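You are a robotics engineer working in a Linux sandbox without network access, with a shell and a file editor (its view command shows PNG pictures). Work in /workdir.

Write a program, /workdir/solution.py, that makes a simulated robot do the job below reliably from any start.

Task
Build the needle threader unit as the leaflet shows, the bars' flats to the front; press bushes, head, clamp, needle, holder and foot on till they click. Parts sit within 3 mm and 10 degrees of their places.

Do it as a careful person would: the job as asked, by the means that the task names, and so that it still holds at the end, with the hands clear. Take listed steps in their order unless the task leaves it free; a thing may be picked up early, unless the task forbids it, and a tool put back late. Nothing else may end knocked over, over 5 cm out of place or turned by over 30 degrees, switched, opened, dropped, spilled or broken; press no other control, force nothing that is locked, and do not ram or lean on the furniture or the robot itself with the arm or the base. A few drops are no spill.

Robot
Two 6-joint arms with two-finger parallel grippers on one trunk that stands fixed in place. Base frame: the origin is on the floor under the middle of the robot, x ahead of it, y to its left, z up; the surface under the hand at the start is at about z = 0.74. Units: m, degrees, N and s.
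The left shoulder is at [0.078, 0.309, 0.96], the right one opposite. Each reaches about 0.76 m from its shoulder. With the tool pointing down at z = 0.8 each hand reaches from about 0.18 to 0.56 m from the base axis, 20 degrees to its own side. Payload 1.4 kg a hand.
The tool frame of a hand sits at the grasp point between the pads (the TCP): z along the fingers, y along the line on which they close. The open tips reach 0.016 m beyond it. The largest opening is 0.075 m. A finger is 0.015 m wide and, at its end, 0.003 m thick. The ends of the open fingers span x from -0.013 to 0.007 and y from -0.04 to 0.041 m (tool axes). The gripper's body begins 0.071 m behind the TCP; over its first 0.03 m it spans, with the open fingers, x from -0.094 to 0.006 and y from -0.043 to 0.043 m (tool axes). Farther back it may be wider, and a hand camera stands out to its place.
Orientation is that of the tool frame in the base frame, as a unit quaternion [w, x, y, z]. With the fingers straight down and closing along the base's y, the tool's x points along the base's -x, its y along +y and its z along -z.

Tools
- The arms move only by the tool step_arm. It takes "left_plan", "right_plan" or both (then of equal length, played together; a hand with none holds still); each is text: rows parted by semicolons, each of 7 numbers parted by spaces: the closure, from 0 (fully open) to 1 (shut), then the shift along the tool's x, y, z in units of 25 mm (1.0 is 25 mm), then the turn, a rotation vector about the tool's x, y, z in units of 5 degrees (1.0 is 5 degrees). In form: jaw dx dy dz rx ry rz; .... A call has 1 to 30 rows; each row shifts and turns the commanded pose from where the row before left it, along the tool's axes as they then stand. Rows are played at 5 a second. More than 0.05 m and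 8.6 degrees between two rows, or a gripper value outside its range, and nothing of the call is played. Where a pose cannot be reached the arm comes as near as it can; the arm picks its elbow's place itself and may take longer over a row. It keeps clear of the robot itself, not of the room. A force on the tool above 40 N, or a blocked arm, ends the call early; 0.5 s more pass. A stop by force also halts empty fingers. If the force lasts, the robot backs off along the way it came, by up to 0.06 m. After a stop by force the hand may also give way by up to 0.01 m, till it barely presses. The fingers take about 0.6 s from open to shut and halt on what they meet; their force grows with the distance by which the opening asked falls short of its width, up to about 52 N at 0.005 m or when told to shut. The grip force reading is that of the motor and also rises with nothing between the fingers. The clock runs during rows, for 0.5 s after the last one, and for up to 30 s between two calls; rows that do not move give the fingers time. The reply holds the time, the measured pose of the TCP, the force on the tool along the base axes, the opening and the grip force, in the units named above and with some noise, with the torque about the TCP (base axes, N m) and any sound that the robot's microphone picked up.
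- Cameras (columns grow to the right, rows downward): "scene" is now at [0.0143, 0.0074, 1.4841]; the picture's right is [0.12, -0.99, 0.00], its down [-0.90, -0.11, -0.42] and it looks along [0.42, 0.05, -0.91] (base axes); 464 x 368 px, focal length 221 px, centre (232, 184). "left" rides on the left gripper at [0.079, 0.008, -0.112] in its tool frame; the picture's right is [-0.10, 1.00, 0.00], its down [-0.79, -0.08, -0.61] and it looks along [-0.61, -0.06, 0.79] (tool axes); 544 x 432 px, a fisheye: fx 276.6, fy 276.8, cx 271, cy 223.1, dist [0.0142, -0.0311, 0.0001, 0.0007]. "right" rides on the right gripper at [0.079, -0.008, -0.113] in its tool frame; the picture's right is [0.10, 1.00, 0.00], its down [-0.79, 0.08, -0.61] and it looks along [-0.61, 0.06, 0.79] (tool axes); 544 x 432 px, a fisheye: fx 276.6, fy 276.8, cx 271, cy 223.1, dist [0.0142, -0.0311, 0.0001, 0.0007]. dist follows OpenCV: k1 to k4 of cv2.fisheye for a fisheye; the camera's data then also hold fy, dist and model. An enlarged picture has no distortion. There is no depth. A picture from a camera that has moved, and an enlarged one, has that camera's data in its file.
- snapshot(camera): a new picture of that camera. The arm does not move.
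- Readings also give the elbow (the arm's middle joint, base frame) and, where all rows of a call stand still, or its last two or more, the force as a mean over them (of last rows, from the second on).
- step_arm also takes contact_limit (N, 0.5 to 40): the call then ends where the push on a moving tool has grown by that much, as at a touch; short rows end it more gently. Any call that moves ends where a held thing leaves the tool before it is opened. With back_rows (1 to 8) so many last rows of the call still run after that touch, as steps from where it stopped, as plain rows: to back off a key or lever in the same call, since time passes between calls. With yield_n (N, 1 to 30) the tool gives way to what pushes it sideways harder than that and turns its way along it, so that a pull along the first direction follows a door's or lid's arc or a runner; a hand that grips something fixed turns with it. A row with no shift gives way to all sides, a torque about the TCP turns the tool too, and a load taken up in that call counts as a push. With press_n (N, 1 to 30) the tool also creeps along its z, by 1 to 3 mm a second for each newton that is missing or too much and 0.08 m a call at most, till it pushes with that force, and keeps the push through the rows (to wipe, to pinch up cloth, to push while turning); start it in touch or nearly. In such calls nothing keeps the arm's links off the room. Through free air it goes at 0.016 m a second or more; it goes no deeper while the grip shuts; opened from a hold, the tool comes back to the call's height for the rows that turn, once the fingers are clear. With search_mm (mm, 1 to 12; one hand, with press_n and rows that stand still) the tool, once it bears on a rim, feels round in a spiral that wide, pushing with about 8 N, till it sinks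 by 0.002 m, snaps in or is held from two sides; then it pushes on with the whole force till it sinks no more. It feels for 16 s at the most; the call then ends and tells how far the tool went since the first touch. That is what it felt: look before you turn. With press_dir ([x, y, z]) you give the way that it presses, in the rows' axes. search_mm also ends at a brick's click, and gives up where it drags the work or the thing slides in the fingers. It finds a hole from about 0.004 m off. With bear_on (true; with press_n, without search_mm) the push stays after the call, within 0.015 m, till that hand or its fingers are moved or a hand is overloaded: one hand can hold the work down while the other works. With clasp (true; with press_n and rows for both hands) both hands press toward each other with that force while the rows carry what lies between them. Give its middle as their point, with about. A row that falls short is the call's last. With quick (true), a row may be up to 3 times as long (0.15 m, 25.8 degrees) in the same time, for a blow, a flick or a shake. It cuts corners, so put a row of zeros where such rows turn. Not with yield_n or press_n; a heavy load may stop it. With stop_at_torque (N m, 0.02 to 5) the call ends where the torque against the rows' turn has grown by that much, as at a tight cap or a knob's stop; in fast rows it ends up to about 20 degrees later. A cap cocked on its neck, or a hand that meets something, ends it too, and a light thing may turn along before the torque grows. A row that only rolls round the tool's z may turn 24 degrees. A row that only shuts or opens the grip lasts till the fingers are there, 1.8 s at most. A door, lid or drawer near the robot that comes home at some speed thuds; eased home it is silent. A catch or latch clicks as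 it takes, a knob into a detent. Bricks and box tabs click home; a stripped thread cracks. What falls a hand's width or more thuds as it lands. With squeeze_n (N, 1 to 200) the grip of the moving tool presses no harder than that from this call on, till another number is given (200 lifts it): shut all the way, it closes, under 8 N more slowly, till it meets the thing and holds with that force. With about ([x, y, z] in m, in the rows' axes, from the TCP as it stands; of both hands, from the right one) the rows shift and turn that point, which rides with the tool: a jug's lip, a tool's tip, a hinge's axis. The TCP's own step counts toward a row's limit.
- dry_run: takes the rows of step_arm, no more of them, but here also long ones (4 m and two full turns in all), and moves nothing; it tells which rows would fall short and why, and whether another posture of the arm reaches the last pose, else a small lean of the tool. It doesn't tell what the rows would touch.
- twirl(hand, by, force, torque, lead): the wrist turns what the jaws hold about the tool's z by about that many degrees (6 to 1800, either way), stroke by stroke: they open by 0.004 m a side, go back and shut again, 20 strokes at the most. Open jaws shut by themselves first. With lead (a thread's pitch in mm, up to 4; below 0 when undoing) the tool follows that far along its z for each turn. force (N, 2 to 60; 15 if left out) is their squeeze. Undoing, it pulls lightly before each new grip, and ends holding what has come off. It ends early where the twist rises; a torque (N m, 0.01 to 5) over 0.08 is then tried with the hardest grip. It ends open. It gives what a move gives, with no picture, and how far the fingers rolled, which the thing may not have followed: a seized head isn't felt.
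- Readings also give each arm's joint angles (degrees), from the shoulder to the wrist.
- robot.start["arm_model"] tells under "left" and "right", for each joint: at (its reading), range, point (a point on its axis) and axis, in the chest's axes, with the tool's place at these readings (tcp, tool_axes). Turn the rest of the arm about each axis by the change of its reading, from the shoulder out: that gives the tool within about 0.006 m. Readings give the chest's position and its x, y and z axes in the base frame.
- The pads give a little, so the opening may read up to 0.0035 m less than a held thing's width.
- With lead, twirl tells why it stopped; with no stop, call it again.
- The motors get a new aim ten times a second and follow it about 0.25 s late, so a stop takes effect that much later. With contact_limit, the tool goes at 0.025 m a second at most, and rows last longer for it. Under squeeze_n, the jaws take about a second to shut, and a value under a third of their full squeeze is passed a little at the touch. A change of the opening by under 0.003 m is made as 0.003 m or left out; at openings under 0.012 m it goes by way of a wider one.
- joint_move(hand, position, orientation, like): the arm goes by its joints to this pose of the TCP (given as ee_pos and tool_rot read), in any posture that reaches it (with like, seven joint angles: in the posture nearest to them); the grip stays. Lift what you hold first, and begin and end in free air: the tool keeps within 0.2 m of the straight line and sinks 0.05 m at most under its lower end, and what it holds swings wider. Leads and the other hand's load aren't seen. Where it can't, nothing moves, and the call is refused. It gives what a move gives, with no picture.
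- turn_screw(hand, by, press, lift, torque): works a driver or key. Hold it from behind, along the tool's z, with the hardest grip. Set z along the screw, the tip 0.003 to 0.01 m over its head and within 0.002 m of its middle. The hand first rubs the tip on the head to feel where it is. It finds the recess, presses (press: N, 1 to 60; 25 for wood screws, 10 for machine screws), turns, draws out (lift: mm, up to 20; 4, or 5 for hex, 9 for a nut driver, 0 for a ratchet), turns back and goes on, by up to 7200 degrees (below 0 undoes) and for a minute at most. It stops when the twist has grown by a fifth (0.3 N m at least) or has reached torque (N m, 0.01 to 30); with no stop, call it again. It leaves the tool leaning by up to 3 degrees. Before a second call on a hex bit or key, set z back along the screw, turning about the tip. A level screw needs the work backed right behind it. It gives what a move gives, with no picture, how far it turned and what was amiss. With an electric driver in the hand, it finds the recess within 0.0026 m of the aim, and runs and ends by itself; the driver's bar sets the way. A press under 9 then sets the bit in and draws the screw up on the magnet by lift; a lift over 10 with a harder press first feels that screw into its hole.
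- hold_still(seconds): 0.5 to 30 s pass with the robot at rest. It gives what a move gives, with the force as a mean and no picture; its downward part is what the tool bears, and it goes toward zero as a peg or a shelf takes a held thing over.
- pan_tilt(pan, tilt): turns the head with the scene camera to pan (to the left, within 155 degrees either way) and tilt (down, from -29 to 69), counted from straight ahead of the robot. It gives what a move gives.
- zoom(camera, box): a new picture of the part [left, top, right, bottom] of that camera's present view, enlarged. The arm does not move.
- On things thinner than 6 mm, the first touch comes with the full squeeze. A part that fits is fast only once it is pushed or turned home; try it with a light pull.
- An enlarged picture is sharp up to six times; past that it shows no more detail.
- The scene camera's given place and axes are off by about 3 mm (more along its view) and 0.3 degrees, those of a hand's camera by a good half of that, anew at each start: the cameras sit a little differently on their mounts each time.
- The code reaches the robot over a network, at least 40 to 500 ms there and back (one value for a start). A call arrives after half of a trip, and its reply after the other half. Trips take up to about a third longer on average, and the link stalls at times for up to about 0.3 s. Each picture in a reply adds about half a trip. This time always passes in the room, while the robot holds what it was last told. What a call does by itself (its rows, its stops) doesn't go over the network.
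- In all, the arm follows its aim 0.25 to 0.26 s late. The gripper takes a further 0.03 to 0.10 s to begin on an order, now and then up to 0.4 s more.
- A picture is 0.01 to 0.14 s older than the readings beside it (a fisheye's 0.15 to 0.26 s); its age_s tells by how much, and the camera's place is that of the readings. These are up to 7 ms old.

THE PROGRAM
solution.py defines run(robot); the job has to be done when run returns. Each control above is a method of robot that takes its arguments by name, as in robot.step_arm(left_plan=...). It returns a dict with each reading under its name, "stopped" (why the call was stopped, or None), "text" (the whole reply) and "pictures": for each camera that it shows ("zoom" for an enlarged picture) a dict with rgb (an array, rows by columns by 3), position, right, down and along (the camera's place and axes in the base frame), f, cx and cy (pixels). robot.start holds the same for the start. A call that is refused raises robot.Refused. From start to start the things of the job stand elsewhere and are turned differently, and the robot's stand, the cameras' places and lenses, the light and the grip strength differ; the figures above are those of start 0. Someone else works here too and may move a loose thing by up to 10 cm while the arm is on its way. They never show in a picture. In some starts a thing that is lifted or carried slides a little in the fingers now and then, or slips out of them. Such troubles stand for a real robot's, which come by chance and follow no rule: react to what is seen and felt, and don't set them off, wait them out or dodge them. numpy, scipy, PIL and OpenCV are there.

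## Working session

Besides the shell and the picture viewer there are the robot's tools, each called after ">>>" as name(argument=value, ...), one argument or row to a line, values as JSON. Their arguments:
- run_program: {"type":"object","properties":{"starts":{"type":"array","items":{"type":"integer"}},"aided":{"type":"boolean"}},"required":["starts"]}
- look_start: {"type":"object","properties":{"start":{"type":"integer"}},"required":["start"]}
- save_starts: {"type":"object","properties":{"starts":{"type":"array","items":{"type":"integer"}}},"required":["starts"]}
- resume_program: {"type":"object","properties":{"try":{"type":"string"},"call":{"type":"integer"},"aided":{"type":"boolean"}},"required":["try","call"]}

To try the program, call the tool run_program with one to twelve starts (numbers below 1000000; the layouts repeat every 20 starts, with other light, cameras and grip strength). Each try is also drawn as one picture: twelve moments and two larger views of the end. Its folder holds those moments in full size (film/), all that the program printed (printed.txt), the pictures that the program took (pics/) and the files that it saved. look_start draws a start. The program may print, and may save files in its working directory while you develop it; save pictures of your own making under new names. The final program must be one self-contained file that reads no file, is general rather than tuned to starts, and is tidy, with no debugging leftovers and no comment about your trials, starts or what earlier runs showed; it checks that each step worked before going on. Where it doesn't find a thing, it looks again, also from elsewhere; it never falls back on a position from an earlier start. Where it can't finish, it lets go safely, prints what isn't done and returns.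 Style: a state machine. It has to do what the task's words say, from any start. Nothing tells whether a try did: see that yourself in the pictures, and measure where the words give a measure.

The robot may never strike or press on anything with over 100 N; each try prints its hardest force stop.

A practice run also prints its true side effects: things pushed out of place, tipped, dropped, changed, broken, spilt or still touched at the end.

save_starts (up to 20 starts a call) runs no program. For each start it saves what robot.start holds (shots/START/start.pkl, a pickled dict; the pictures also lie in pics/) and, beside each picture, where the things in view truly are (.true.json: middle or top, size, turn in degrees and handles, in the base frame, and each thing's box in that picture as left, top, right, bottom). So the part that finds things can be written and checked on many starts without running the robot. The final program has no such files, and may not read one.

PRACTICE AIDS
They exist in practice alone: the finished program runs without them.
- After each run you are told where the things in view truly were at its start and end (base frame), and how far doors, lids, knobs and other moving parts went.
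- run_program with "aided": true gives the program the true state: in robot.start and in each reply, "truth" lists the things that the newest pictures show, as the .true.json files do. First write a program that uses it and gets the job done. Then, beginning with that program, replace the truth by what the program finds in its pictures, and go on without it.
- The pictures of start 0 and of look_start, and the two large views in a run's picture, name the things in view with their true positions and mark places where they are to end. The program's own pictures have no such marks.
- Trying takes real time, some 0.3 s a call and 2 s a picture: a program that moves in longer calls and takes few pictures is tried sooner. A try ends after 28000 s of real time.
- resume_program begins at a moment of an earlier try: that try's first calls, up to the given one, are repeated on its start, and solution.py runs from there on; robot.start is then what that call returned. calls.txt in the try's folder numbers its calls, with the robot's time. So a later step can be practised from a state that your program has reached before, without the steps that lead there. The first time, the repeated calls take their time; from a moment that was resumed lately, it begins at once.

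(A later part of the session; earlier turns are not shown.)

```bash
cd /workdir; cat dev/sl.py | head -30; python3 dev/sl.py 054_start528 739 830 'XXXX' | cut -c1-220 | head -150
```

```text
#!/usr/bin/env python3
# short log: sl.py run [from call] [to call] [pattern to drop]
import sys,re,glob
f=glob.glob(f'/workdir/runs/{sys.argv[1]}*/log.txt')[0]; a=int(sys.argv[2]) if len(sys.argv)>2 else 0; b=int(sys.argv[3]) if len(sys.argv)>3 else 9999
drop=sys.argv[4] if len(sys.argv)>4 else None; n=0
for l in open(f):
    m=re.match(r' *(\d+) +[\d.]+ ',l)
    if m: n=int(m.group(1))
    if a<=n<=b and not (drop and re.search(drop,l)):
        l=re.sub(r'sig \[[^]]*\] ','',l); l=re.sub(r'\S+ joints allow[^|]*\| ','',l); l=re.sub(r' +',' ',l.replace(', ',' ').replace('[ ','[')); print(l.strip()[:210])
739 1548.7 fit Z all 0.43/2077 part 0.62/158 right [-0.0 -0.5 0.4 0.0 0.0 -0.0] clamp [0.1 0.0 0.8 -0.1 0.8 -0.4] presser b [0.1 -0.1 -1.1] needle ba [0.0 -0.7 0.0] shaft [0.1 -0.6 -7.5]
739 1548.7 true clamp [1.4 -0.7 -0.6] yaw -1/0 tilt 0/0
# real 2126
739 1548.7 CHOOSE clamp
# real 2126
739 1548.7 PLAN needle
739 1548.7 APPROACH needle right (0 40) (0 40) at [381. -133. 754.]
743 1561.0 fit W all 0.56/1959 part 0.44/33 right [-0.4 -1.5 0.4 0.1 0.0 0.1] presser b [-0.1 -0.0 -0.0] needle ba [0.1 0.1 -0.3] shaft [-0.1 -0.1 0.5]
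743 1561.0 true needle [-0. 0. 0.1] yaw 0/0 tilt 0/0
744 1561.0 fit Z all 0.55/833 part 0.69/50 right [0.2 0.1 0.1 0.1 0.0 -0.1] presser b [0.0 0.0 0.0] needle ba [0.0 0.0 0.0]
744 1561.0 true needle [-0. 0. 0.1] yaw 0/0 tilt 0/0
# real 2137
744 1561.0 GRASP needle
745 1565.7 slide 22 miss [-1.05 -0.31 0.12 -0.03 0.03 0.2 ] F [-0.2 0.4 0.2] gap 16.1
745 1565.7 settle [-1.1 -0.3 0.1 -0. 0. 0.2] 0 -> [-1.1 -0.3 0.1 -0. 0. 0.2]
746 1568.6 slide 13 miss [-0.48 -0.02 -0.71 -0.06 0.28 0.28] F [-0.7 0.6 -0.3] gap 16.1
746 1568.6 settle [-0.6 -0. -0.7 -0.1 0.3 0.3] 0 -> [-0.6 -0. -0.7 -0.1 0.3 0.3]
747 1568.6 fit Z all 0.54/691 part 0.70/65 right [1.3 1.5 -1.1 -0.1 0.1 -0.2]
747 1568.6 true needle [-0. 0. 0.1] yaw 0/0 tilt 0/0
748 1570.9 nudge [-0.64 0. 0. 0. -0.87 -0.38] [-0.93 -0.01 -0.02 0.05 -0.76 -0.67]
749 1572.4 nudge [0. -0. 0. 0. -0.58 0.24] [0.19 0.02 0. -0. -0.41 0.36]
749 1572.4 settle [1.1 -1.6 -0.8 -0. 0.2 0. ] 2 -> [0.6 -0.3 -0. -0.6 -0.4 -0.1]
750 1572.4 fit Z all 0.52/694 part 0.66/65 right [-0.3 -0.0 0.4 -0.1 -0.0 0.0]
750 1572.4 true needle [-0. 0. 0.1] yaw 0/0 tilt 0/0
750 1572.4 settle [-0. -0.4 0. -0.7 -0.3 -0.1] 0 -> [-0. -0.4 0. -0.7 -0.3 -0.1]
752 1575.7 fit Z all 0.49/560 part 0.26/9 right [-0.1 -0.1 0.2 -0.0 0.0 0.0] needle [-0.0 0.1 -0.0 -0.1 -0.0 0.0]
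752 1575.7 true needle [-0. -0.1 0.1] yaw 0/0 tilt 1/0
752 1575.7 LIFT needle gap 0.8 off [-118. -122.95 -158.1 ] tilt [-0.01 0.07] yaw 0.0 hold [-0.44 -0.15 -0.23 -0.74 -0.19 -0.02]
753 1579.6 slide 21 miss [-1.56 -2.18 -3.12 -0.33 0.34 -0.21] F [-1.2 -1. -0.8] gap 0.8
# real 2153
753 1579.6 CARRY needle gap 0.8 off [-116.29 -120.6 -133.94] tilt [-0.34 -0.25] yaw 0.2
755 1586.0 fit W all 0.52/1860 part 0.81/20 right [-0.2 -0.2 0.0 -0.0 0.1 0.0] needle [-0.0 0.0 -0.1 0.3 0.0 0.0] presser b [0.1 0.0 0.4] needle ba [0.1 0.1 1.4] shaft [0.1 -0.5 -5.5]
755 1586.0 true needle [0. 0.2 0.2] yaw 0/0 tilt 1/0
755 1586.0 alt part 0.67/20 [-0.3 -0.0 -0.3 0.1 0.5 0.0]
756 1586.0 fit Z all 0.47/1871 part 0.62/18 right [0.2 -0.1 0.0 -0.0 -0.0 0.0] needle [-0.1 -0.0 -0.1 0.0 -0.0 0.0] presser b [0.0 0.2 -0.7] needle ba [-0.0 0.2 -0.4] shaft [-0.1 -0.7 -6.8]
756 1586.0 true needle [0.1 0.2 0.3] yaw 0/0 tilt 1/0
756 1586.0 alt part 0.55/21 [0.3 -0.0 -0.4 -0.1 -0.4 -0.0]
# real 2162
756 1586.0 ALIGN needle gap 0.8 off [-1.09 -0.17 24.67] tilt [-0.1 -0.21] yaw 0.3 hold [-0.5 -0.19 -0.32 -0.69 -0.21 -0.02]
757 1590.8 slide 12 miss [0.32 -2.01 -1.57 -0.2 -0.01 -0.34] F [-0.2 -0.8 0.5] gap 0.8
758 1592.2 nudge [0. 0.28 0. -0. 0.31 -0.87] [-0.13 1.09 0.03 -0.04 0.38 -0.53]
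759 1593.8 nudge [0. -0.74 0. 0. -0.45 -0.72] [-0.08 -0.4 -0.01 -0.01 -0.41 -0.74]
760 1595.4 nudge [0. -0.53 0.23 0. 0. 1.26] [-0.03 -0.46 0.06 -0.01 0.01 1.08]
761 1596.9 nudge [0. -0. 0. 0. -0.33 -0.83] [-0.01 0.01 -0.01 -0.02 -0.53 -0.88]
762 1598.4 nudge [0. 0. 0. 0. 0. -0.41] [0.01 0.03 -0.07 0.02 0.03 -0.51]
762 1598.4 settle [0.3 -2.2 -2.6 -0.2 -0. -0.3] 5 -> [-0.2 -0.1 0. 0.6 -0.4 -1.6]
763 1598.4 fit Z all 0.44/1953 part 0.61/22 right [0.4 1.0 -0.2 -0.0 -0.0 -0.1] needle [0.0 0.0 0.1 0.1 0.0 0.0] presser b [0.0 0.1 0.3] needle ba [0.0 0.1 -0.5] shaft [0.0 -0.7 -6.8]
763 1598.4 true needle [-0.3 -0.1 -0.3] yaw 2/2 tilt 1/1
763 1598.4 alt part 0.75/20 [0.8 0.1 -0.3 0.2 -2.1 -0.0]
764 1601.1 nudge [0. 0. 0. 0. 0.34 0.24] [0.07 0.03 -0.09 0.02 0.23 0.31]
765 1602.6 nudge [0. -0. 0. 0. 0.22 -0.38] [-0.07 0.01 0. -0.01 0.22 -0.53]
766 1604.1 nudge [0. 0. 0.14 0. 0. 0.81] [0.05 0. 0. 0.01 -0. 0.82]
767 1605.6 nudge [0. 0. 0. 0. 0. -0.59] [-0.06 -0.01 0. -0. 0.01 -0.49]
768 1607.0 nudge [0. -0. 0.14 0. 0. 0.56] [-0.05 0.01 -0. 0. -0.02 0.59]
769 1608.6 nudge [0. -0. 0. 0.2 0. 0.49] [-0. -0. -0. 0.09 0.01 0.5 ]
769 1608.6 settle [0.5 -0.9 -0. 0.6 -0.5 -1.7] 6 -> [-0.5 -0.3 -0.3 0.1 -0.3 -0.4]
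770 1608.6 fit Z all 0.45/1958 part 0.26/22 right [-0.0 -0.2 0.0 0.0 0.0 -0.0] needle [-0.1 0.3 -0.1 -0.4 -0.1 0.0] presser b [0.1 0.3 2.1] needle ba [0.0 0.1 -0.6] shaft [0.0 -0.6 -7.0]
770 1608.6 true needle [-0. -0.8 0.4] yaw 1/0 tilt 1/1
770 1608.6 alt part 0.74/32 [3.1 -0.0 -1.5 0.8 -3.4 -0.1]
771 1611.2 nudge [0. -0.24 0. 0.68 -0.64 -0.33] [-0.04 0.02 -0.08 0.82 -0.44 -0.39]
772 1612.7 nudge [0. -0.23 -0. 0. -0.35 0. ] [0.17 -0.73 0.01 0. -0.53 0. ]
773 1614.2 nudge [0. 0.47 0. 0. 0.6 0.25] [-0.06 0.04 0.04 0.02 0.36 0.31]
774 1615.7 nudge [0. 0.4 0. -0. 0.19 0.25] [0.17 0.61 -0.02 -0.01 0.63 0.52]
775 1617.2 nudge [0. -0.11 0. 0. 0. -0.36] [0.06 -0.22 0.01 0.01 0.01 -0.1 ]
776 1618.6 nudge [0. 0.1 0. 0. 0.21 0. ] [-0.02 0.35 0.02 -0. 0.31 -0.15]
777 1620.1 nudge [0. -0.24 0. 0. -0.14 0.12] [-0. -0.04 -0.09 0.03 -0.45 0.34]
778 1621.6 nudge [0. -0.16 0. 0. 0.21 -0.45] [-0.1 -0.02 -0.02 -0.02 0.24 -0.42]
779 1623.1 nudge [0. -0.15 0. 0. -0.34 -0.42] [-0.02 -0.49 0. -0.01 -0.17 -0.4 ]
780 1624.6 nudge [0. 0.29 0. 0. -0.22 0. ] [-0.19 0.7 0. 0.02 -0.21 -0.01]
781 1626.0 nudge [0. -0.39 0. -0. -0.56 -0.22] [0.21 -0.97 0.01 -0.03 -0.26 -0.19]
782 1627.6 nudge [0. 0.53 0. 0. 0.21 0. ] [-0.14 0.62 -0.02 -0.01 0.24 0. ]
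783 1629.3 nudge [0. -0. 0. 0. -0.42 -0.25] [0. 0.02 -0.05 0.05 -0.62 -0.32]
784 1630.8 nudge [0. 0. 0. 0. 0.12 0. ] [0.01 -0.01 -0.01 -0.01 0.01 0.01]
784 1630.8 settle [-3.5 -0.2 1. -0.5 3.2 -0.4] 14 -> [0.3 -0.4 0.9 -0.2 2.3 -1.5]
785 1630.8 fit Z all 0.46/1975 part 0.68/32 right [-0.2 -0.6 0.2 0.0 -0.0 0.0] needle [0.5 0.1 -0.3 0.3 0.3 -0.0] presser b [0.0 -0.3 0.6] needle ba [0.0 0.1 -0.1] shaft [0.0 -0.6 -7.0]
785 1630.8 true needle [-2.3 -0.1 1.8] yaw 2/1 tilt 1/2
785 1630.8 alt part 0.74/32 [0.7 0.1 -0.4 0.3 1.3 -0.0]
786 1633.4 nudge [0. -0. 0. 0. -0.19 -0.72] [-0.02 -0.02 0.04 -0.03 -0.16 -0.51]
786 1633.4 settle [-0.4 -0.2 1. -0.6 2. -1.4] 1 -> [-0.2 0.1 1.1 -0.3 2. -1.9]
786 1633.4 ENGAGE needle gap 0.8 off [0.82 -0.01 11.05] tilt [-1.96 -0.38] yaw 1.9
787 1635.1 push depth 6.0 xy [0.1 -0.1] tilt [-1.5 -0. ] M [-0.01 0.01 0. ] F [-2.8 -2.1 1.6]
788 1636.8 push depth 6.1 xy [0.5 -0.4] tilt [-1.5 -0. ] M [0. 0.05 0.02] F [-1.8 -2.1 1.5]
789 1638.5 push depth 6.1 xy [0.1 0.3] tilt [-1.5 -0. ] M [-0.02 0.06 0. ] F [-1.8 -2.5 2.8]
790 1641.9 wiggle 0.5 depth 6.1 -> 6.0 [0.49 0.81 -0.11] F [-2.3 -2.2 2.4]
791 1645.5 wiggle 1.2 depth 6.0 -> 6.1 [0.24 -0.19 0.1 ] F [-2.5 -1.9 3.1]
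792 1649.0 wiggle 2 depth 6.1 -> 6.1 [0. 0.26 -0.04] F [-2.7 -2. 2.8]
# real 2235
792 1649.0 PRESS needle gap 0.8 off [1.37 0.94 6.09] tilt [-1.85 0.12] yaw 1.9
793 1650.6 push depth 6.2 xy [0.6 1.7] tilt [-1.8 0. ] M [0.04 -0.05 0.06] F [0.3 1.4 9.6]
794 1652.5 push depth 5.9 xy [-0.1 0.8] tilt [-1.5 0.2] M [0.01 -0.08 0. ] F [-2.3 -2.7 4.7]
795 1655.0 push depth 5.9 xy [-0.5 1.3] tilt [-1.5 0.2] M [0.02 0. 0.04] F [-0.9 -0.6 9.3]
796 1656.4 push depth 6.3 xy [1. -0.4] tilt [-1.6 0.1] M [0.03 -0.04 -0.01] F [-1.1 -1.6 0.1]
797 1656.4 fit Z all 0.46/2006 part 0.80/29 right [0.2 0.4 -0.0 -0.0 0.0 -0.1] needle [0.6 0.1 -0.3 0.2 0.1 -0.0] presser b [0.0 0.3 1.5] needle ba [-0.0 0.1 0.4] shaft [0.0 -0.6 -6.7]
797 1656.4 true needle [-2.6 -0. 1.7] yaw 2/2 tilt 2/2
797 1656.4 alt part 0.66/30 [1.7 0.1 -0.6 0.2 -0.0 -0.0]
797 1656.4 BACK_OFF needle gap 0.8 off [1.17 -0.06 6.25] tilt [-1.8 0.23] yaw 1.8
797 1656.4 LIFT needle gap 0.8 off [1.17 -0.06 6.25] tilt [-1.8 0.23] yaw 1.8 hold [3.24 -0.1 -1.92 0.3 -3.44 -0.09]
798 1660.5 slide 16 miss [0.08 -0.62 -1.82 -0.07 0.02 -0.07] F [-1. -0.9 0. ] gap 0.8
# real 2256
798 1660.5 CARRY needle gap 0.8 off [1.1 0.61 24.53] tilt [-1.82 0.16] yaw 1.9
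800 1662.7 fit W all 0.53/1953 part 0.14/28 right [-0.2 -0.1 0.1 0.0 0.0 0.1] presser b [0.1 0.1 -0.0] needle ba [-0.0 0.1 1.2] shaft [-0.1 -0.4 -5.3]
800 1662.7 true needle [-2.9 -0.2 1.8] yaw 0/0 tilt 3/0
801 1662.7 fit Z all 0.47/1894 part 0.77/25 right [0.2 -0.1 -0.1 -0.0 -0.0 -0.0] needle [0.1 0.3 -0.0 0.6 -0.2 -0.0] presser b [0.1 0.1 -0.3] needle ba [-0.0 0.2 -0.6] shaft [-0.1 -0.6 -6.6]
801 1662.7 true needle [-2.1 -0.1 1.5] yaw 0/0 tilt 3/1
801 1662.7 alt part 0.76/30 [-0.9 0.3 0.5 0.8 1.3 -0.0]
# real 2261
801 1662.7 ALIGN needle gap 0.8 off [0.28 0.17 21.5 ] tilt [-0.54 -0.24] yaw 0.1 hold [2.75 0.08 -1.71 0.67 -3.81 -0.06]
802 1667.2 slide 8 miss [-1.35 0.02 0.51 0.07 0.06 0.01] F [-2.2 -1.7 -1.1] gap 0.8
803 1668.7 nudge [0. -0.16 0.29 0. -0.24 0. ] [0.07 -0.24 0.23 0.02 -0.31 0.01]
804 1670.2 nudge [0. 0.11 0. -0. 0.17 -0.24] [0.01 0.04 -0.06 0.03 0.09 -0.54]
804 1670.2 settle [-1.4 0. -0.5 0.1 0.1 0. ] 2 -> [0. -0.2 -1. 0.2 -0.1 -0.6]
805 1670.2 fit Z all 0.45/1977 part 0.71/33 right [0.2 0.2 -0.0 -0.0 0.0 -0.0] needle [0.2 0.1 -0.0 0.5 1.0 -0.0] presser b [0.0 0.1 1.0] needle ba [0.0 0.2 -0.4] shaft [-0.1 -0.5 -6.8]
805 1670.2 true needle [-2.1 0.5 1.8] yaw 1/1 tilt 4/1
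805 1670.2 alt part 0.74/34 [1.4 0.2 -0.7 0.6 -0.2 -0.0]
806 1672.8 nudge [0. 0. 0. 0. 0. -0.24] [-0.02 -0.02 -0. 0.04 -0.02 -0.19]
806 1672.8 settle [-0. -0.4 -1. 0.3 -1.3 -0.6] 1 -> [0.1 -0. -1.1 0.4 -1.3 -0.8]
806 1672.8 ENGAGE needle gap 0.8 off [0.62 0.1 13.33] tilt [1.31 0.43] yaw 0.8
807 1674.5 push depth 6.4 xy [0.1 -0.4] tilt [2. 0.9] M [0.03 0.02 0.03] F [-3.4 -2.8 1.5]
808 1676.2 push depth 6.3 xy [0.1 -0.2] tilt [1.9 0.9] M [0. 0.03 -0.03] F [-2.4 -3.2 0.3]
809 1677.9 push depth 5.9 xy [-0.2 0.9] tilt [1.9 0.9] M [0.02 0.06 0.02] F [-1.3 -1.3 3.2]
810 1681.3 wiggle 0.5 depth 5.9 -> 6.4 [0.92 -0.92 0.4 ] F [-2.9 -2.1 2.4]
811 1684.8 wiggle 1.2 depth 6.4 -> 6.5 [-0.88 1.52 0.12] F [-3.3 -2.9 0.8]
812 1688.3 wiggle 2 depth 6.5 -> 6.4 [0.87 -1.23 -0.1 ] F [-1.4 -0.4 3.2]
# real 2300
812 1688.3 PRESS needle gap 0.8 off [1.28 0.03 6.4 ] tilt [1.63 1.06] yaw 0.6
813 1690.0 push depth 6.2 xy [0.1 1.1] tilt [1.7 1. ] M [0. -0.07 0.04] F [1. -0.1 8.5]
814 1691.9 push depth 6.0 xy [-0.1 1.5] tilt [1.8 1. ] M [0.02 0.02 0.01] F [1.1 0.5 10.4]
815 1694.4 push depth 5.8 xy [-0.5 0.4] tilt [1.8 1.1] M [0.04 -0.02 -0.02] F [-3.2 -2.7 7.9]
816 1695.9 push depth 6.2 xy [1.4 -1.9] tilt [1.7 1.1] M [0.02 0.02 -0.02] F [0.3 0.1 1.7]
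817 1695.9 fit Z all 0.46/2038 part 0.54/32 right [0.5 1.3 -0.5 -0.1 -0.0 -0.2] needle [0.3 0.2 -0.3 0.6 0.0 -0.0] presser b [0.1 0.4 2.3] needle ba [0.2 0.2 0.2] shaft [-0.0 -0.5 -6.8]
817 1695.9 true needle [-2.5 0. 1.9] yaw 1/1 tilt 4/1
817 1695.9 alt part 0.49/38 [-1.9 0.1 0.2 0.3 4.5 -0.0]
817 1695.9 BACK_OFF needle gap 0.8 off [1.31 -0.33 6.02] tilt [0.62 0.97] yaw 0.7
817 1695.9 LIFT needle gap 0.8 off [1.31 -0.33 6.02] tilt [0.62 0.97] yaw 0.7 hold [2.94 0.01 -1.92 0.67 -3.57 -0.07]
818 1699.9 slide 17 miss [0.92 -0.86 -2.16 -0.01 0.02 -0.18] F [-2. -1.9 -0.1] gap 0.8
# real 2324
818 1699.9 CARRY needle gap 0.8 off [0.41 0.56 24.86] tilt [0.6 0.96] yaw 0.9
820 1702.0 fit W all 0.52/1936 part 0.34/28 right [-0.7 -0.9 0.8 0.1 -0.0 0.2] presser b [0.0 0.1 0.0] needle ba [-0.0 -0.0 1.5] shaft [-0.1 -0.4 -5.9]
820 1702.0 true needle [-1.8 -0.1 1.4] yaw 1/0 tilt 3/0
821 1702.0 fit Z all 0.47/1878 part 0.64/30 right [0.1 -0.2 0.1 -0.0 0.0 -0.0] needle [0.6 0.2 -0.3 0.7 -0.7 -0.0] presser b [-0.0 0.1 -2.2] needle ba [-0.0 0.2 -0.3] shaft [-0.1 -0.5 -6.6]
821 1702.0 true needle [-1.9 0.2 1.5] yaw 1/0 tilt 3/1
821 1702.0 alt part 0.60/31 [0.1 0.3 -0.1 1.0 -0.2 -0.0]
# real 2329
821 1702.0 ALIGN needle gap 0.8 off [0.14 -1.13 24.42] tilt [-0.85 -0.15] yaw 0.1 hold [3.22 -0.02 -1.93 0.77 -4.23 -0.08]
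822 1706.5 slide 11 miss [0.4 -0.69 -1.63 -0.02 0.29 -0.25] F [-3.4 -2.6 -0.9] gap 0.8
823 1708.0 nudge [0. 0.29 0. 0. 0.2 0. ] [-0.08 0.94 -0.02 -0.01 0.36 -0.07]
824 1709.5 nudge [0. -0.57 0. 0. -0.42 -0.23] [-0.05 -0.79 -0.02 -0.04 -0.41 -0.41]
825 1711.0 nudge [0. 0.14 0. 0. -0.23 -0.19] [0.03 -0.02 0.01 0.03 -0.31 -0.29]
826 1712.5 nudge [0. 0.16 0. -0. 0.19 0.36] [0.04 0.21 0.01 0.01 0.2 0.42]
826 1712.5 settle [0.2 -0.8 -2.7 -0. 0.3 -0.2] 4 -> [0.2 -0.4 0.3 0.3 -0. -0.6]
```

```bash
cd /workdir; wc -l src/*; grep -n "def \|^class " src/s7* src/s8*
```

```text
   127 src/s1_geometry.py
   182 src/s2_shapes.py
   106 src/s3_model.py
   270 src/s4_vision.py
   325 src/s5_hand.py
   237 src/s6_bench.py
   249 src/s7_plan.py
   498 src/s8_job.py
  1994 total
src/s7_plan.py:9:def grip_pose(part, yaw, lean):
src/s7_plan.py:17:class Space:
src/s7_plan.py:20:    def __init__(self, bodies, tight=False):
src/s7_plan.py:25:    def clear(self, place, radius):
src/s7_plan.py:28:    def room(self, hand, T, opening, limit, held=None):
src/s7_plan.py:35:    def arm_room(self, hand, T, limit):
src/s7_plan.py:44:    def hidden(self, eye, place):
src/s7_plan.py:49:    def route(self, hand, goal, opening, held=None):
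src/s7_plan.py:58:        def free(path):
src/s7_plan.py:67:        def over(T, height, inward):
src/s7_plan.py:87:class Station:
src/s7_plan.py:90:    def __init__(self, hand, part, place, grip, rise, fitting=False):
src/s7_plan.py:107:    def fits(self, gap):
src/s7_plan.py:111:    def backed(self, T, distance=None):
src/s7_plan.py:114:    def slack(self):
src/s7_plan.py:119:    def find_way_out(self, space):
src/s7_plan.py:136:    def check(self, space):
src/s7_plan.py:149:def cheapest(pairs, space):
src/s7_plan.py:160:def plan_transfer(bench, hands, part, space, start):
src/s7_plan.py:173:def loose_grips(part, start, space):
src/s7_plan.py:192:def landing_cost(grip, lean):
src/s7_plan.py:198:def relay_picks(hands, part, space, start, limit=np.inf):
src/s7_plan.py:208:def plan_relay(bench, hands, part, space, start):
src/s7_plan.py:240:def plan_move(bench, hands, part):
src/s8_job.py:11:class Job:
src/s8_job.py:14:    def __init__(self, robot):
src/s8_job.py:21:    def run(self):
src/s8_job.py:31:    def spent(self):
src/s8_job.py:38:    def held(self, hand):
src/s8_job.py:41:    def holding(self):
src/s8_job.py:45:    def observe(self, hand, box, free, but):
src/s8_job.py:65:    def look(self, hand, places=None, size=130, free=(), but=None):
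src/s8_job.py:76:    def see_part(self):
src/s8_job.py:86:    def landmark(self):
src/s8_job.py:90:    def see_held(self, whole=False):
src/s8_job.py:109:    def feel_rim(self):
src/s8_job.py:117:    def gauge(self, hand):
src/s8_job.py:139:    def viewpoints(self, hand):
src/s8_job.py:145:    def sweep(self):
src/s8_job.py:156:    def unvisited(self, T):
src/s8_job.py:161:    def go(self, hand, goal, opening=None):
src/s8_job.py:178:    def park(self, hand):
src/s8_job.py:182:    def spot(self, height=0.0):
src/s8_job.py:186:    def target(self, height):
src/s8_job.py:190:    def depth(self):
src/s8_job.py:194:    def stations_below(self):
src/s8_job.py:198:    def coax(self, height):
src/s8_job.py:213:    def survey(self):
src/s8_job.py:228:    def choose(self):
src/s8_job.py:238:    def search(self):
src/s8_job.py:259:    def plan(self):
src/s8_job.py:273:    def miss_part(self):
src/s8_job.py:280:    def approach(self):
src/s8_job.py:292:    def identify(self):
src/s8_job.py:309:    def grasp(self):
src/s8_job.py:338:    def lift(self):
src/s8_job.py:346:    def carry(self):
src/s8_job.py:356:    def align(self):
src/s8_job.py:370:    def pressed(self):
src/s8_job.py:373:    def engage(self):
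src/s8_job.py:381:    def insert(self):
src/s8_job.py:395:    def press(self):
src/s8_job.py:410:    def back_off(self):
src/s8_job.py:422:    def release(self):
src/s8_job.py:434:    def check(self):
src/s8_job.py:458:    def recover(self):
src/s8_job.py:478:    def finish(self):
src/s8_job.py:483:    def report(self):
src/s8_job.py:490:def sliding_spread(held):
src/s8_job.py:497:def run(robot):
```

```bash
cd /workdir; cat src/s8*
```

```text
# ---------------------------------------------------------------- the job

HOVER = 4.5     # how far over its gate a part is lined up
TRIES = 30      # plans and searches for one part
MISSES = 5      # attempts at a seat with one grip
TROUBLES = 25   # interrupted states in all


class Job:
    """The state machine. Each state is a method that gives the next one."""

    def __init__(self, robot):
        self.robot, self.bench = robot, Bench(robot)
        self.hands = [Hand(robot, 'left'), Hand(robot, 'right')]
        self.hand = self.part = self.pick = self.place = self.grip = self.hold = None
        self.tries = self.misses = self.releases = self.troubles = self.width = 0
        self.vacant, self.silent = [], []

    def run(self):
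        state = self.survey
        while state:
            try:
                state = state()
            except (Interrupted, self.robot.Refused) as trouble:
                print(f'{state.__name__} was cut short: {trouble}')
                self.troubles += 1
                state = self.report if self.troubles > 2 * TROUBLES else state if state in (self.survey, self.finish) else self.recover

    def spent(self):
        """Counts a try, and tells whether it is time to give up."""
        self.tries += 1
        return self.tries > TRIES or self.troubles > TROUBLES

    # seeing

    def held(self, hand):
        return next((part for part in self.bench.parts if part.parent is hand.tool), None)

    def holding(self):
        """Whether the fingers' gap still suits the part; on the needle they may read as shut."""
        return self.hand.gap > self.width / 2 - 0.4

    def observe(self, hand, box, free, but):
        """Fits the poses of the hand and the free parts to a new picture; gives None where the bench does not bear the fit out."""
        view = hand.view(box)
        hand.tool.cov = hand.errors.predict(hand.q)
        bodies = [body for body in self.bench.things(but) if view.takes_in(body)] or [self.bench.board]
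        rods = [body for body in self.bench.rods if body.done and body in bodies]
        for body in rods:
            body.local, body.cov = body.seat, spread([0.2, 0.2, 0.05], [0.35, 0.35, 2])
        fit = Fit([view], bodies, bodies + hand.screens + [self.bench.plate], [hand.tool, *free])
        fit.solve(rods)
        support, count = fit.support([body for body in bodies if body is not self.part and body.weight > 0.2])
        if support < 0.28 and count > 150:
            for body, prior in zip(fit.free, fit.priors):
                body.local = prior
            return None
        hand.errors.correct(hand.q, hand.tool.local, fit.cov[:6, :6])
        for k, part in enumerate(free, 1):
            part.cov = fit.cov[6 * k:6 * k + 6, 6 * k:6 * k + 6]
        return fit

    def look(self, hand, places=None, size=130, free=(), but=None):
        """Corrects the poses by a picture: a whole one, or one enlarged round some places."""
        frame = self.bench.frame
        for attempt in range(3):
            if fit := self.observe(hand, None if places is None else hand.lens.box_round(places, size * (1 + attempt / 3)), free, but):
                return fit
            hand.errors.doubt()
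            frame.cov = spread([6, 6, 0.05], [0.05, 0.05, 3])
            self.observe(hand, None, [frame] if attempt else [], but)
        raise Interrupted('the pictures do not show the bench where it should be')

    def see_part(self):
        """Looks at the part that is to be picked up; tells whether the picture shows it."""
        part, loose = self.part, self.part.parent is None
        if loose:
            part.cov = part.cov + lying_spread(part.local, 0.5, 2)
        fit = self.look(self.hand, carry(part.world(), part.grip), 160, [part] if loose else [])
        if loose and tilt(part.local) < 15:
            part.local = upright(part.local)
        return fit.support([part])[0] > (1.5 * part.proof if loose else 0.25)

    def landmark(self):
        """A place beside the held part's goal that is rich in edges."""
        return carry(self.bench.frame.world(), (0, 5, 96)) if self.place.fitting else self.spot()

    def see_held(self, whole=False):
        """Looks at the held part and its goal, and notices if it has slid in the fingers; gives how well it shows."""
        hand, part = self.hand, self.part
        part.local, part.cov = self.hold
        places = None if whole else [part.world()[:3, 3] + 8 * UP, self.landmark()]
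        fit = self.look(hand, places, 130 if self.place.fitting else 200, [part])
        steady, other = part.local, Fit(fit.views, [part], fit.obstacles, [part])
        part.local, part.cov = self.hold[0], self.hold[1] + sliding_spread(steady)
        sliding = Fit(fit.views, [part], fit.obstacles, [part])
        sliding.solve()
        slid, step = part.local, step_between(steady, part.local)
        gained = sliding.support([part], step)
        part.local = steady
        lost = other.support([part], step)
        if gained[0] > lost[0] + 0.1 + 3 / (min(gained[1], lost[1]) + 1):
            part.local, self.hold = slid, (slid, sliding.cov + spread(0.3, 0.6))
            return sliding.support([part])[0]
        return other.support([part])[0]

    def feel_rim(self):
        """A part that bears on the gate's rim tells what the camera judges worst: how far away it is."""
        part, error = self.part, min(self.depth() - self.place.gate, 3)
        if error > 0 or error < -2.5 and part in self.bench.rods and self.place.fitting:
            sight = part.local[:3, 3] - self.hand.camera.local[:3, 3]
            part.local = pose(sight * error / -(self.hand.tool.local[2, :3] @ sight)) @ part.local
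            self.hold = part.local, spread(0.25, 0.6)

    def gauge(self, hand):
        """Touches the frame's top lightly with the shut fingertips, which tells how far from the camera they are."""
        spot, space = carry(self.bench.frame.world(), (9, 8, 96)), Space(self.bench.obstacles())
        bearing = np.arctan2(spot[1] - 300 * hand.side, spot[0] - 60) / DEG
        for lean, swing in product((20, 25, 30, 35, 40, 45), (0, -15, 15)):
            goal = pose(spot, tool_axes(bearing + swing, lean)) @ pose(-TIP)
            if min(hand.margin(goal), hand.margin(raised(goal, 25))) > 6 and space.room(hand, raised(goal, 8), 0, 8) > 6:
                break
        else:
            return
        self.go(hand, raised(goal, 25), 0.01)
        self.look(hand)
        self.look(hand, spot)
        hand.slide(raised(goal, 8), 3)
        hand.slide(raised(goal, -2), 1.5, free=False)
        hand.play([hand.q + hand.pushing(TIP, force) for force in (5, 8, 10, 10, 8, 6)])
        self.look(hand, spot)
        error = carry(hand.tool.local, TIP)[2] - spot[2] - TIP_MARGIN
        if abs(error) < 4:
            hand.lengthen(error * np.clip(abs(error) / 0.8, 0.5, 1))
        hand.slide(raised(goal, 25), 4, free=False)

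    def viewpoints(self, hand):
        x, y, _ = self.bench.board.local[:3, 3]
        return [pose((min(x - 70, 380), max(y * hand.side + across, 10) * hand.side, BOARD_HEIGHT + height),
                     tool_axes(yaw * hand.side, 15))
                for across, height, yaw in ((110, 240, -20), (170, 200, 10))]

    def sweep(self):
        """Yields sets of pictures of the bench, each with what screens them: from the head first, then from the hands."""
        yield self.bench.overview([]), []
        for hand in self.hands:
            for goal in self.viewpoints(hand):
                self.go(hand, goal)
                whole = self.look(hand).views[0]
                places = [place for place in self.bench.patches() if whole.contains(whole.project(place))]
                yield [hand.view(whole.box_round(place, 220)) for place in places], hand.screens
            self.park(hand)

    def unvisited(self, T):
        return all(np.linalg.norm(T[:3, 3] - place) > 10 for place in self.vacant)

    # moving

    def go(self, hand, goal, opening=None):
        """Moves the hand round the things to the goal; the fingers take a new opening at the end that has more room for that."""
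        held = self.held(hand)
        spaces = [Space(self.bench.obstacles(held), tight) for tight in (False, True)]
        if opening:
            gaps = np.linspace(hand.gap, opening, 5)
            here, there = (min(spaces[1].room(hand, T, gap, 8) for gap in gaps) for T in (hand.tool.local, goal))
            if here >= there:
                hand.open_to(opening)
                opening = None
        path = next(filter(None, (space.route(hand, goal, hand.gap, held) for space in spaces)), None)
        if path is None:
            raise Interrupted('there is no free way')
        hand.travel(path)
        if opening:
            hand.open_to(opening)

    def park(self, hand):
        if np.abs(hand.q - hand.rest).max() > 10 * DEG:
            self.go(hand, hand.errors.true_pose(hand.rest))

    def spot(self, height=0.0):
        """Where the part's origin is when it is so high over its goal."""
        return self.bench.seat_place(self.part, height) if self.place.fitting else self.place.place[:3, 3] + height * UP

    def target(self, height):
        """The tool's pose that holds the part so high over its goal."""
        return pose(self.spot(height), (self.place.tool @ inverse(self.grip))[:3, :3]) @ inverse(self.part.local)

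    def depth(self):
        """How far the part is over its goal."""
        return self.part.world()[2, 3] - self.spot()[2]

    def stations_below(self):
        """Those of the two stations at or over which the part is."""
        return [station for station in (self.pick, self.place) if np.linalg.norm((self.part.world() - station.place)[:2, 3]) < 12]

    def coax(self, height):
        """Lowers the part by the shoulder alone, and stirs it where it bears on a rim; tells whether it got below that height."""
        hand, base = self.hand, self.hand.q
        rate = -hand.miss(hand.tool.local, self.part.local[:3, 3])[1][2, 1]
        turns = hand.lead(np.ones(6), base)[1] + np.array([-0.5, *(self.depth() - height + np.array([0, 2.5, 5]))]) / rate
        for first, last in zip(turns, turns[1:]):
            if self.depth() > height:
                hand.play([base + np.eye(6)[1] * angle for angle in np.linspace(first, last, 4)])
        for radius in (0.5, 1.2, 2):
            if self.depth() > height:
                hand.wiggle(radius)
        return self.depth() <= height

    # states: finding the next part

    def survey(self):
        """Finds the board, and tunes each hand to it."""
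        for hand in self.hands:
            hand.jump(hand.rest)
        if self.troubles > TROUBLES or not self.bench.find_board():
            return self.report
        for hand in self.hands:
            hand.calibrate()
            for goal in self.viewpoints(hand):
                self.go(hand, goal)
                self.look(hand)
            self.gauge(hand)
            self.park(hand)
        return self.choose

    def choose(self):
        self.part = next((part for part in self.bench.parts if not part.done), None)
        self.tries, self.releases, self.vacant, self.hand = 0, 0, [], None
        if self.part is None:
            return self.finish
        self.part.weight = 1
        for hand in self.hands:
            hand.clicks = 0
        return self.plan if self.part.known else self.search

    def search(self):
        """Takes the part to be on its stand, unless that was seen empty; else looks the bench over for it."""
        part, board = self.part, self.bench.board
        if self.spent():
            return self.finish
        if part.home and self.unvisited(board.local @ pose(part.home)):
            part.put(board, pose(part.home))
            return self.plan
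        twins = [other for other in self.bench.parts if other.shape is part.shape and not other.done]
        for twin in twins:
            twin.parent, twin.known = None, False
        for hand in self.hands:
            self.park(hand)
        for views, screens in self.sweep():
            for twin, place in zip(twins, filter(self.unvisited, self.bench.scan(part, views, screens))):
                twin.put(None, place)
            if part.known:
                return self.plan
        self.tries, self.vacant = self.tries + 5, []
        return self.search

    def plan(self):
        part = self.part
        if self.spent():
            return self.finish
        stations = plan_move(self.bench, self.hands, part)
        if stations is None:
            return self.miss_part
        self.pick, self.place = stations
        if part.parent is self.bench.named[part.onto]:
            self.pick = self.place
            part.local = part.local if part.yaws else pose(part.local[:3, 3])
        self.hand, self.misses = self.pick.hand, 0
        return self.approach

    def miss_part(self):
        """The part is not to be had where it was taken to be."""
        self.vacant.append(self.part.world()[:3, 3])
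        return self.search

    # states: picking it up

    def approach(self):
        hand, part = self.hand, self.part
        self.park(self.hands[hand is self.hands[0]])
        hand.steady()
        self.go(hand, self.pick.backed(part.world() @ self.pick.grip), self.pick.opening)
        if part.parent is None:
            self.look(hand, but=part)
            return self.identify
        self.look(hand)
        self.see_part()
        return self.grasp

    def identify(self):
        """A close look at a loose part, which may be gone, or lie otherwise than it seemed from afar."""
        part, planned = self.part, self.part.local
        middle = carry(planned, sum(part.shape.bounds) / 2)
        view = self.look(self.hand, middle, 180, but=part).views[0]
        if self.bench.match(part, view, middle, 14, self.hand.screens) < 1.5 * part.proof:
            part.put(None, planned)
            return self.miss_part
        found = part.local
        if not part.yaws and found[:3, 2] @ planned[:3, 2] > 0.9:
            found = pose(found[:3, 3], turn(np.cross(planned[:3, 2], found[:3, 2])) @ planned[:3, :3])
        part.put(None, found)
        if not self.see_part():
            return self.miss_part
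        change = step_between(planned, part.local) / np.repeat([2, 8 * DEG], 3)
        return self.grasp if np.abs(change).max() < min(1 + self.tries / 4, 3) else self.plan

    def grasp(self):
        """Closes the fingers on the part. One that does not show on its stand or its seat is still felt for there."""
        hand, part, pick = self.hand, self.part, self.pick
        point, near = carry(inverse(pick.grip), part.grip), pick.backed(part.world() @ pick.grip, 14)
        hand.slide(near)
        hand.settle(near, point, 2 * np.eye(3), 4)
        hand.slide(part.world() @ pick.grip, 3)
        for attempt in range(3):
            off = hand.settle(part.world() @ pick.grip, point, pick.slack() * (1 if attempt else 1.4), 2.5 if part.yaws else 8)
            if attempt and off < 2:
                break
            seen = self.see_part()
            if part.parent is None and not seen:
                raise Interrupted(f'the {part.name} is not between the fingers')
        hand.grip(part.squeeze)
        if not pick.fits(hand.gap):
            if part.faint or not seen:
                part.known = False
                self.vacant.append(part.world()[:3, 3])
            raise Interrupted(f'the fingers closed to {hand.gap:.1f} mm')
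        if part.parent is None:
            across = hand.tool.local[:3, 1]
            part.local = pose(across * (across @ (carry(hand.tool.local, point) - carry(part.local, part.grip)))) @ part.local
        part.cov = part.cov + (lying_spread(part.local, 0.7, 2) if part.parent is None else spread(0, [0, 0, part.roll]))
        self.look(hand, carry(part.world(), part.grip), 160, [part])
        part.attach(hand.tool, part.cov + spread(0.2, 0.5))
        self.grip, self.hold, self.width = pick.grip, (part.local, part.cov), hand.gap
        return self.insert if pick is self.place and self.releases % 3 else self.lift

    def lift(self):
        """Raises the part clear of its stand or its seat."""
        rise = max([8] + [station.place[2, 3] + station.rise + 3 - self.part.world()[2, 3] for station in self.stations_below()])
        self.hand.slide(raised(self.hand.tool.local, rise), 4, free=False)
        return self.carry

    # states: fitting it, or setting it down

    def carry(self):
        hand = self.hand
        self.go(hand, self.target(self.place.gate + 14))
        if self.misses:
            self.look(hand)
        else:
            self.see_held(whole=True)
        shown = self.see_held()
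        return self.align if self.holding() and (hand.gap > 0.2 or shown > 0.1) else self.search

    def align(self):
        """Brings the part to a few mm short of the gate, on the arc along which the shoulder alone will lower it."""
        hand, part = self.hand, self.part
        for attempt in range(4):
            goal, point = self.target(self.place.gate), part.local[:3, 3]
            way = unit(hand.miss(goal, point)[1][:3, 1])
            goal = pose(-HOVER * way) @ goal
            if attempt == 0:
                hand.slide(pose(-way) @ goal, 3)
            if hand.settle(goal, point, 0.5 * np.eye(3) + 1.6 * np.outer(way, way), 2.5 if part.yaws else 30) < 2 and attempt:
                break
            self.see_held()
        return self.engage

    def pressed(self):
        return self.place.fitting and self.part.press

    def engage(self):
        if self.coax(self.place.gate - 2.5):
            return self.insert
        if self.pressed() and self.depth() < self.place.gate - 1.2 + 0.4 * min(self.misses, 2):
            return self.press
        self.feel_rim()
        return self.back_off

    def insert(self):
        while self.depth() > 0.8:
            before = self.depth()
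            self.hand.slide(self.target(max(before - 15, -1)), 3, free=False)
            if before - self.depth() < min(4, before / 3):
                if self.depth() < 3.5:
                    break
                if not self.coax(self.depth() - 2):
                    if self.pressed() or self.depth() < self.place.gate - 9:
                        break
                    self.feel_rim()
                    return self.back_off
        return self.press if self.pressed() else self.release

    def press(self):
        """Pushes straight down, harder by steps. The click often comes only as the fingers open."""
        hand, part = self.hand, self.part
        base, push = hand.q, part.press + min(2 * (self.misses + self.releases), 6)
        try:
            for shares in (0.25, 0.25, 0.5, 0.5), (0.65, 0.75, 0.75, 0.75, 0.5), (0.7, 0.85, 1, 1, 1, 1, 0.75, 0.5):
                if hand.clicks <= 0:
                    hand.play([base + hand.pushing(part.local[:3, 3], share * push) for share in shares])
            hand.play([(hand.aim + hand.q) / 2, hand.q, hand.q])
        except Interrupted as stop:
            print(f'the push on the {part.name} ended: {stop}')
        if hand.clicks <= 0:
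            self.see_held()
        return self.release if hand.clicks > 0 or self.depth() < 0.55 * part.gate else self.back_off

    def back_off(self):
        """Starts the fitting afresh; after too many misses the part goes back, to be gripped anew."""
        if self.pressed() and self.hand.clicks > 0:
            return self.release
        self.misses += 1
        if self.misses == MISSES:
            self.part.failures += [self.pick.tool, self.place.tool]
            self.pick, self.place = self.place, self.pick
        if self.misses == 2 * MISSES and self.place in self.stations_below():
            self.hand.slide(self.target(0), 3, free=False)
        return self.lift if self.misses < 2 * MISSES else self.release

    def release(self):
        hand, part = self.hand, self.part
        hand.open_to(self.place.opening)
        if self.place.fitting:
            self.releases += 1
            part.put(None, pose(self.spot(), upright(part.world())[:3, :3]))
            part.attach(self.bench.named[part.onto], spread([0.3, 0.3, 2], [1, 1, 3]))
        else:
            part.put(None, settled(part, part.world()))
        hand.slide(self.place.backed(hand.tool.local))
        return self.check if self.place.fitting else self.search if part.home and self.misses >= MISSES else self.plan

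    def check(self):
        """A push fit has to have clicked, and any other part to be seen at its seat; a faint one may be felt there instead."""
        hand, part = self.hand, self.part
        seated, top = part.local, carry(part.world(), (0, 0, part.shape.bounds[1][2]))
        for height in (0, 0, part.gate / 2):
            part.local, part.cov = stepped(seated, np.r_[height * UP, 0, 0, 0]), spread([0.3, 0.3, 2 + height / 1.5], [1, 1, 3])
            fit = self.look(hand, [top + height * UP, self.landmark()], 130, [part])
            seen = fit.support([part])[0] > part.proof or part.faint and self.pick is self.place
            if seen or part.faint:
                break
        offset = step_between(seated, part.local)
        down = seen and offset[2] < (5 if part.faint else 2.5)
        if part.press and hand.clicks <= 0 and down and self.releases > 6:
            self.silent.append(part.name)
        elif not (hand.clicks > 0 if part.press else down):
            part.failures.append(self.place.tool)
            return self.plan if seen or part.faint else self.search
        part.local, part.done, part.weight = stepped(seated, offset * [0, 0, 0, 0, 0, 1]), True, part.idle_weight
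        if hand.clicks < 0:
            self.bench.push_fit_under(part).done = False
        return self.choose

    # states: troubles and the end

    def recover(self):
        """Works out from the fingers where an interrupted step has left the part."""
        hand, part = self.hand, self.part
        if hand is None:
            return self.search
        hand.wait(0.5)
        if part.parent is hand.tool:
            if self.holding():
                self.misses = self.misses if self.place.fitting else max(self.misses, MISSES - 2)
                return self.back_off
            if self.place in self.stations_below() and self.depth() < self.place.gate:
                return self.release
            part.parent, part.known = None, False
        part.failures.append(self.pick.tool)
        for station in {self.pick, self.place}:
            if np.linalg.norm((hand.tool.local - station.tool)[:3, 3]) < 30:
                hand.open_to(station.opening)
                hand.slide(station.backed(hand.tool.local))
        return self.plan if part.known else self.search

    def finish(self):
        for hand in self.hands:
            self.park(hand)
        return self.report

    def report(self):
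        missing = [part.name for part in self.bench.parts if not part.done]
        if self.silent:
            print('In place, but not heard to click: ' + ', '.join(self.silent))
        print('Not done: ' + ', '.join(missing) if missing else 'All parts are fitted.')


def sliding_spread(held):
    """The covariance, in its own axes, of a part that may slide and swivel between the pads; held is its pose in the tool's axes."""
    back = held[:3, :3].T
    shift = np.block([[back, back @ np.cross(np.eye(3), held[:3, 3] - [0, 0, 10]).T], [np.zeros((3, 3)), back]])
    return shift @ spread([2, 0.1, 2], [0.3, 4, 0.3]) @ shift.T + spread([0, 0, 3.5], 0)


def run(robot):
    Job(robot).run()
```

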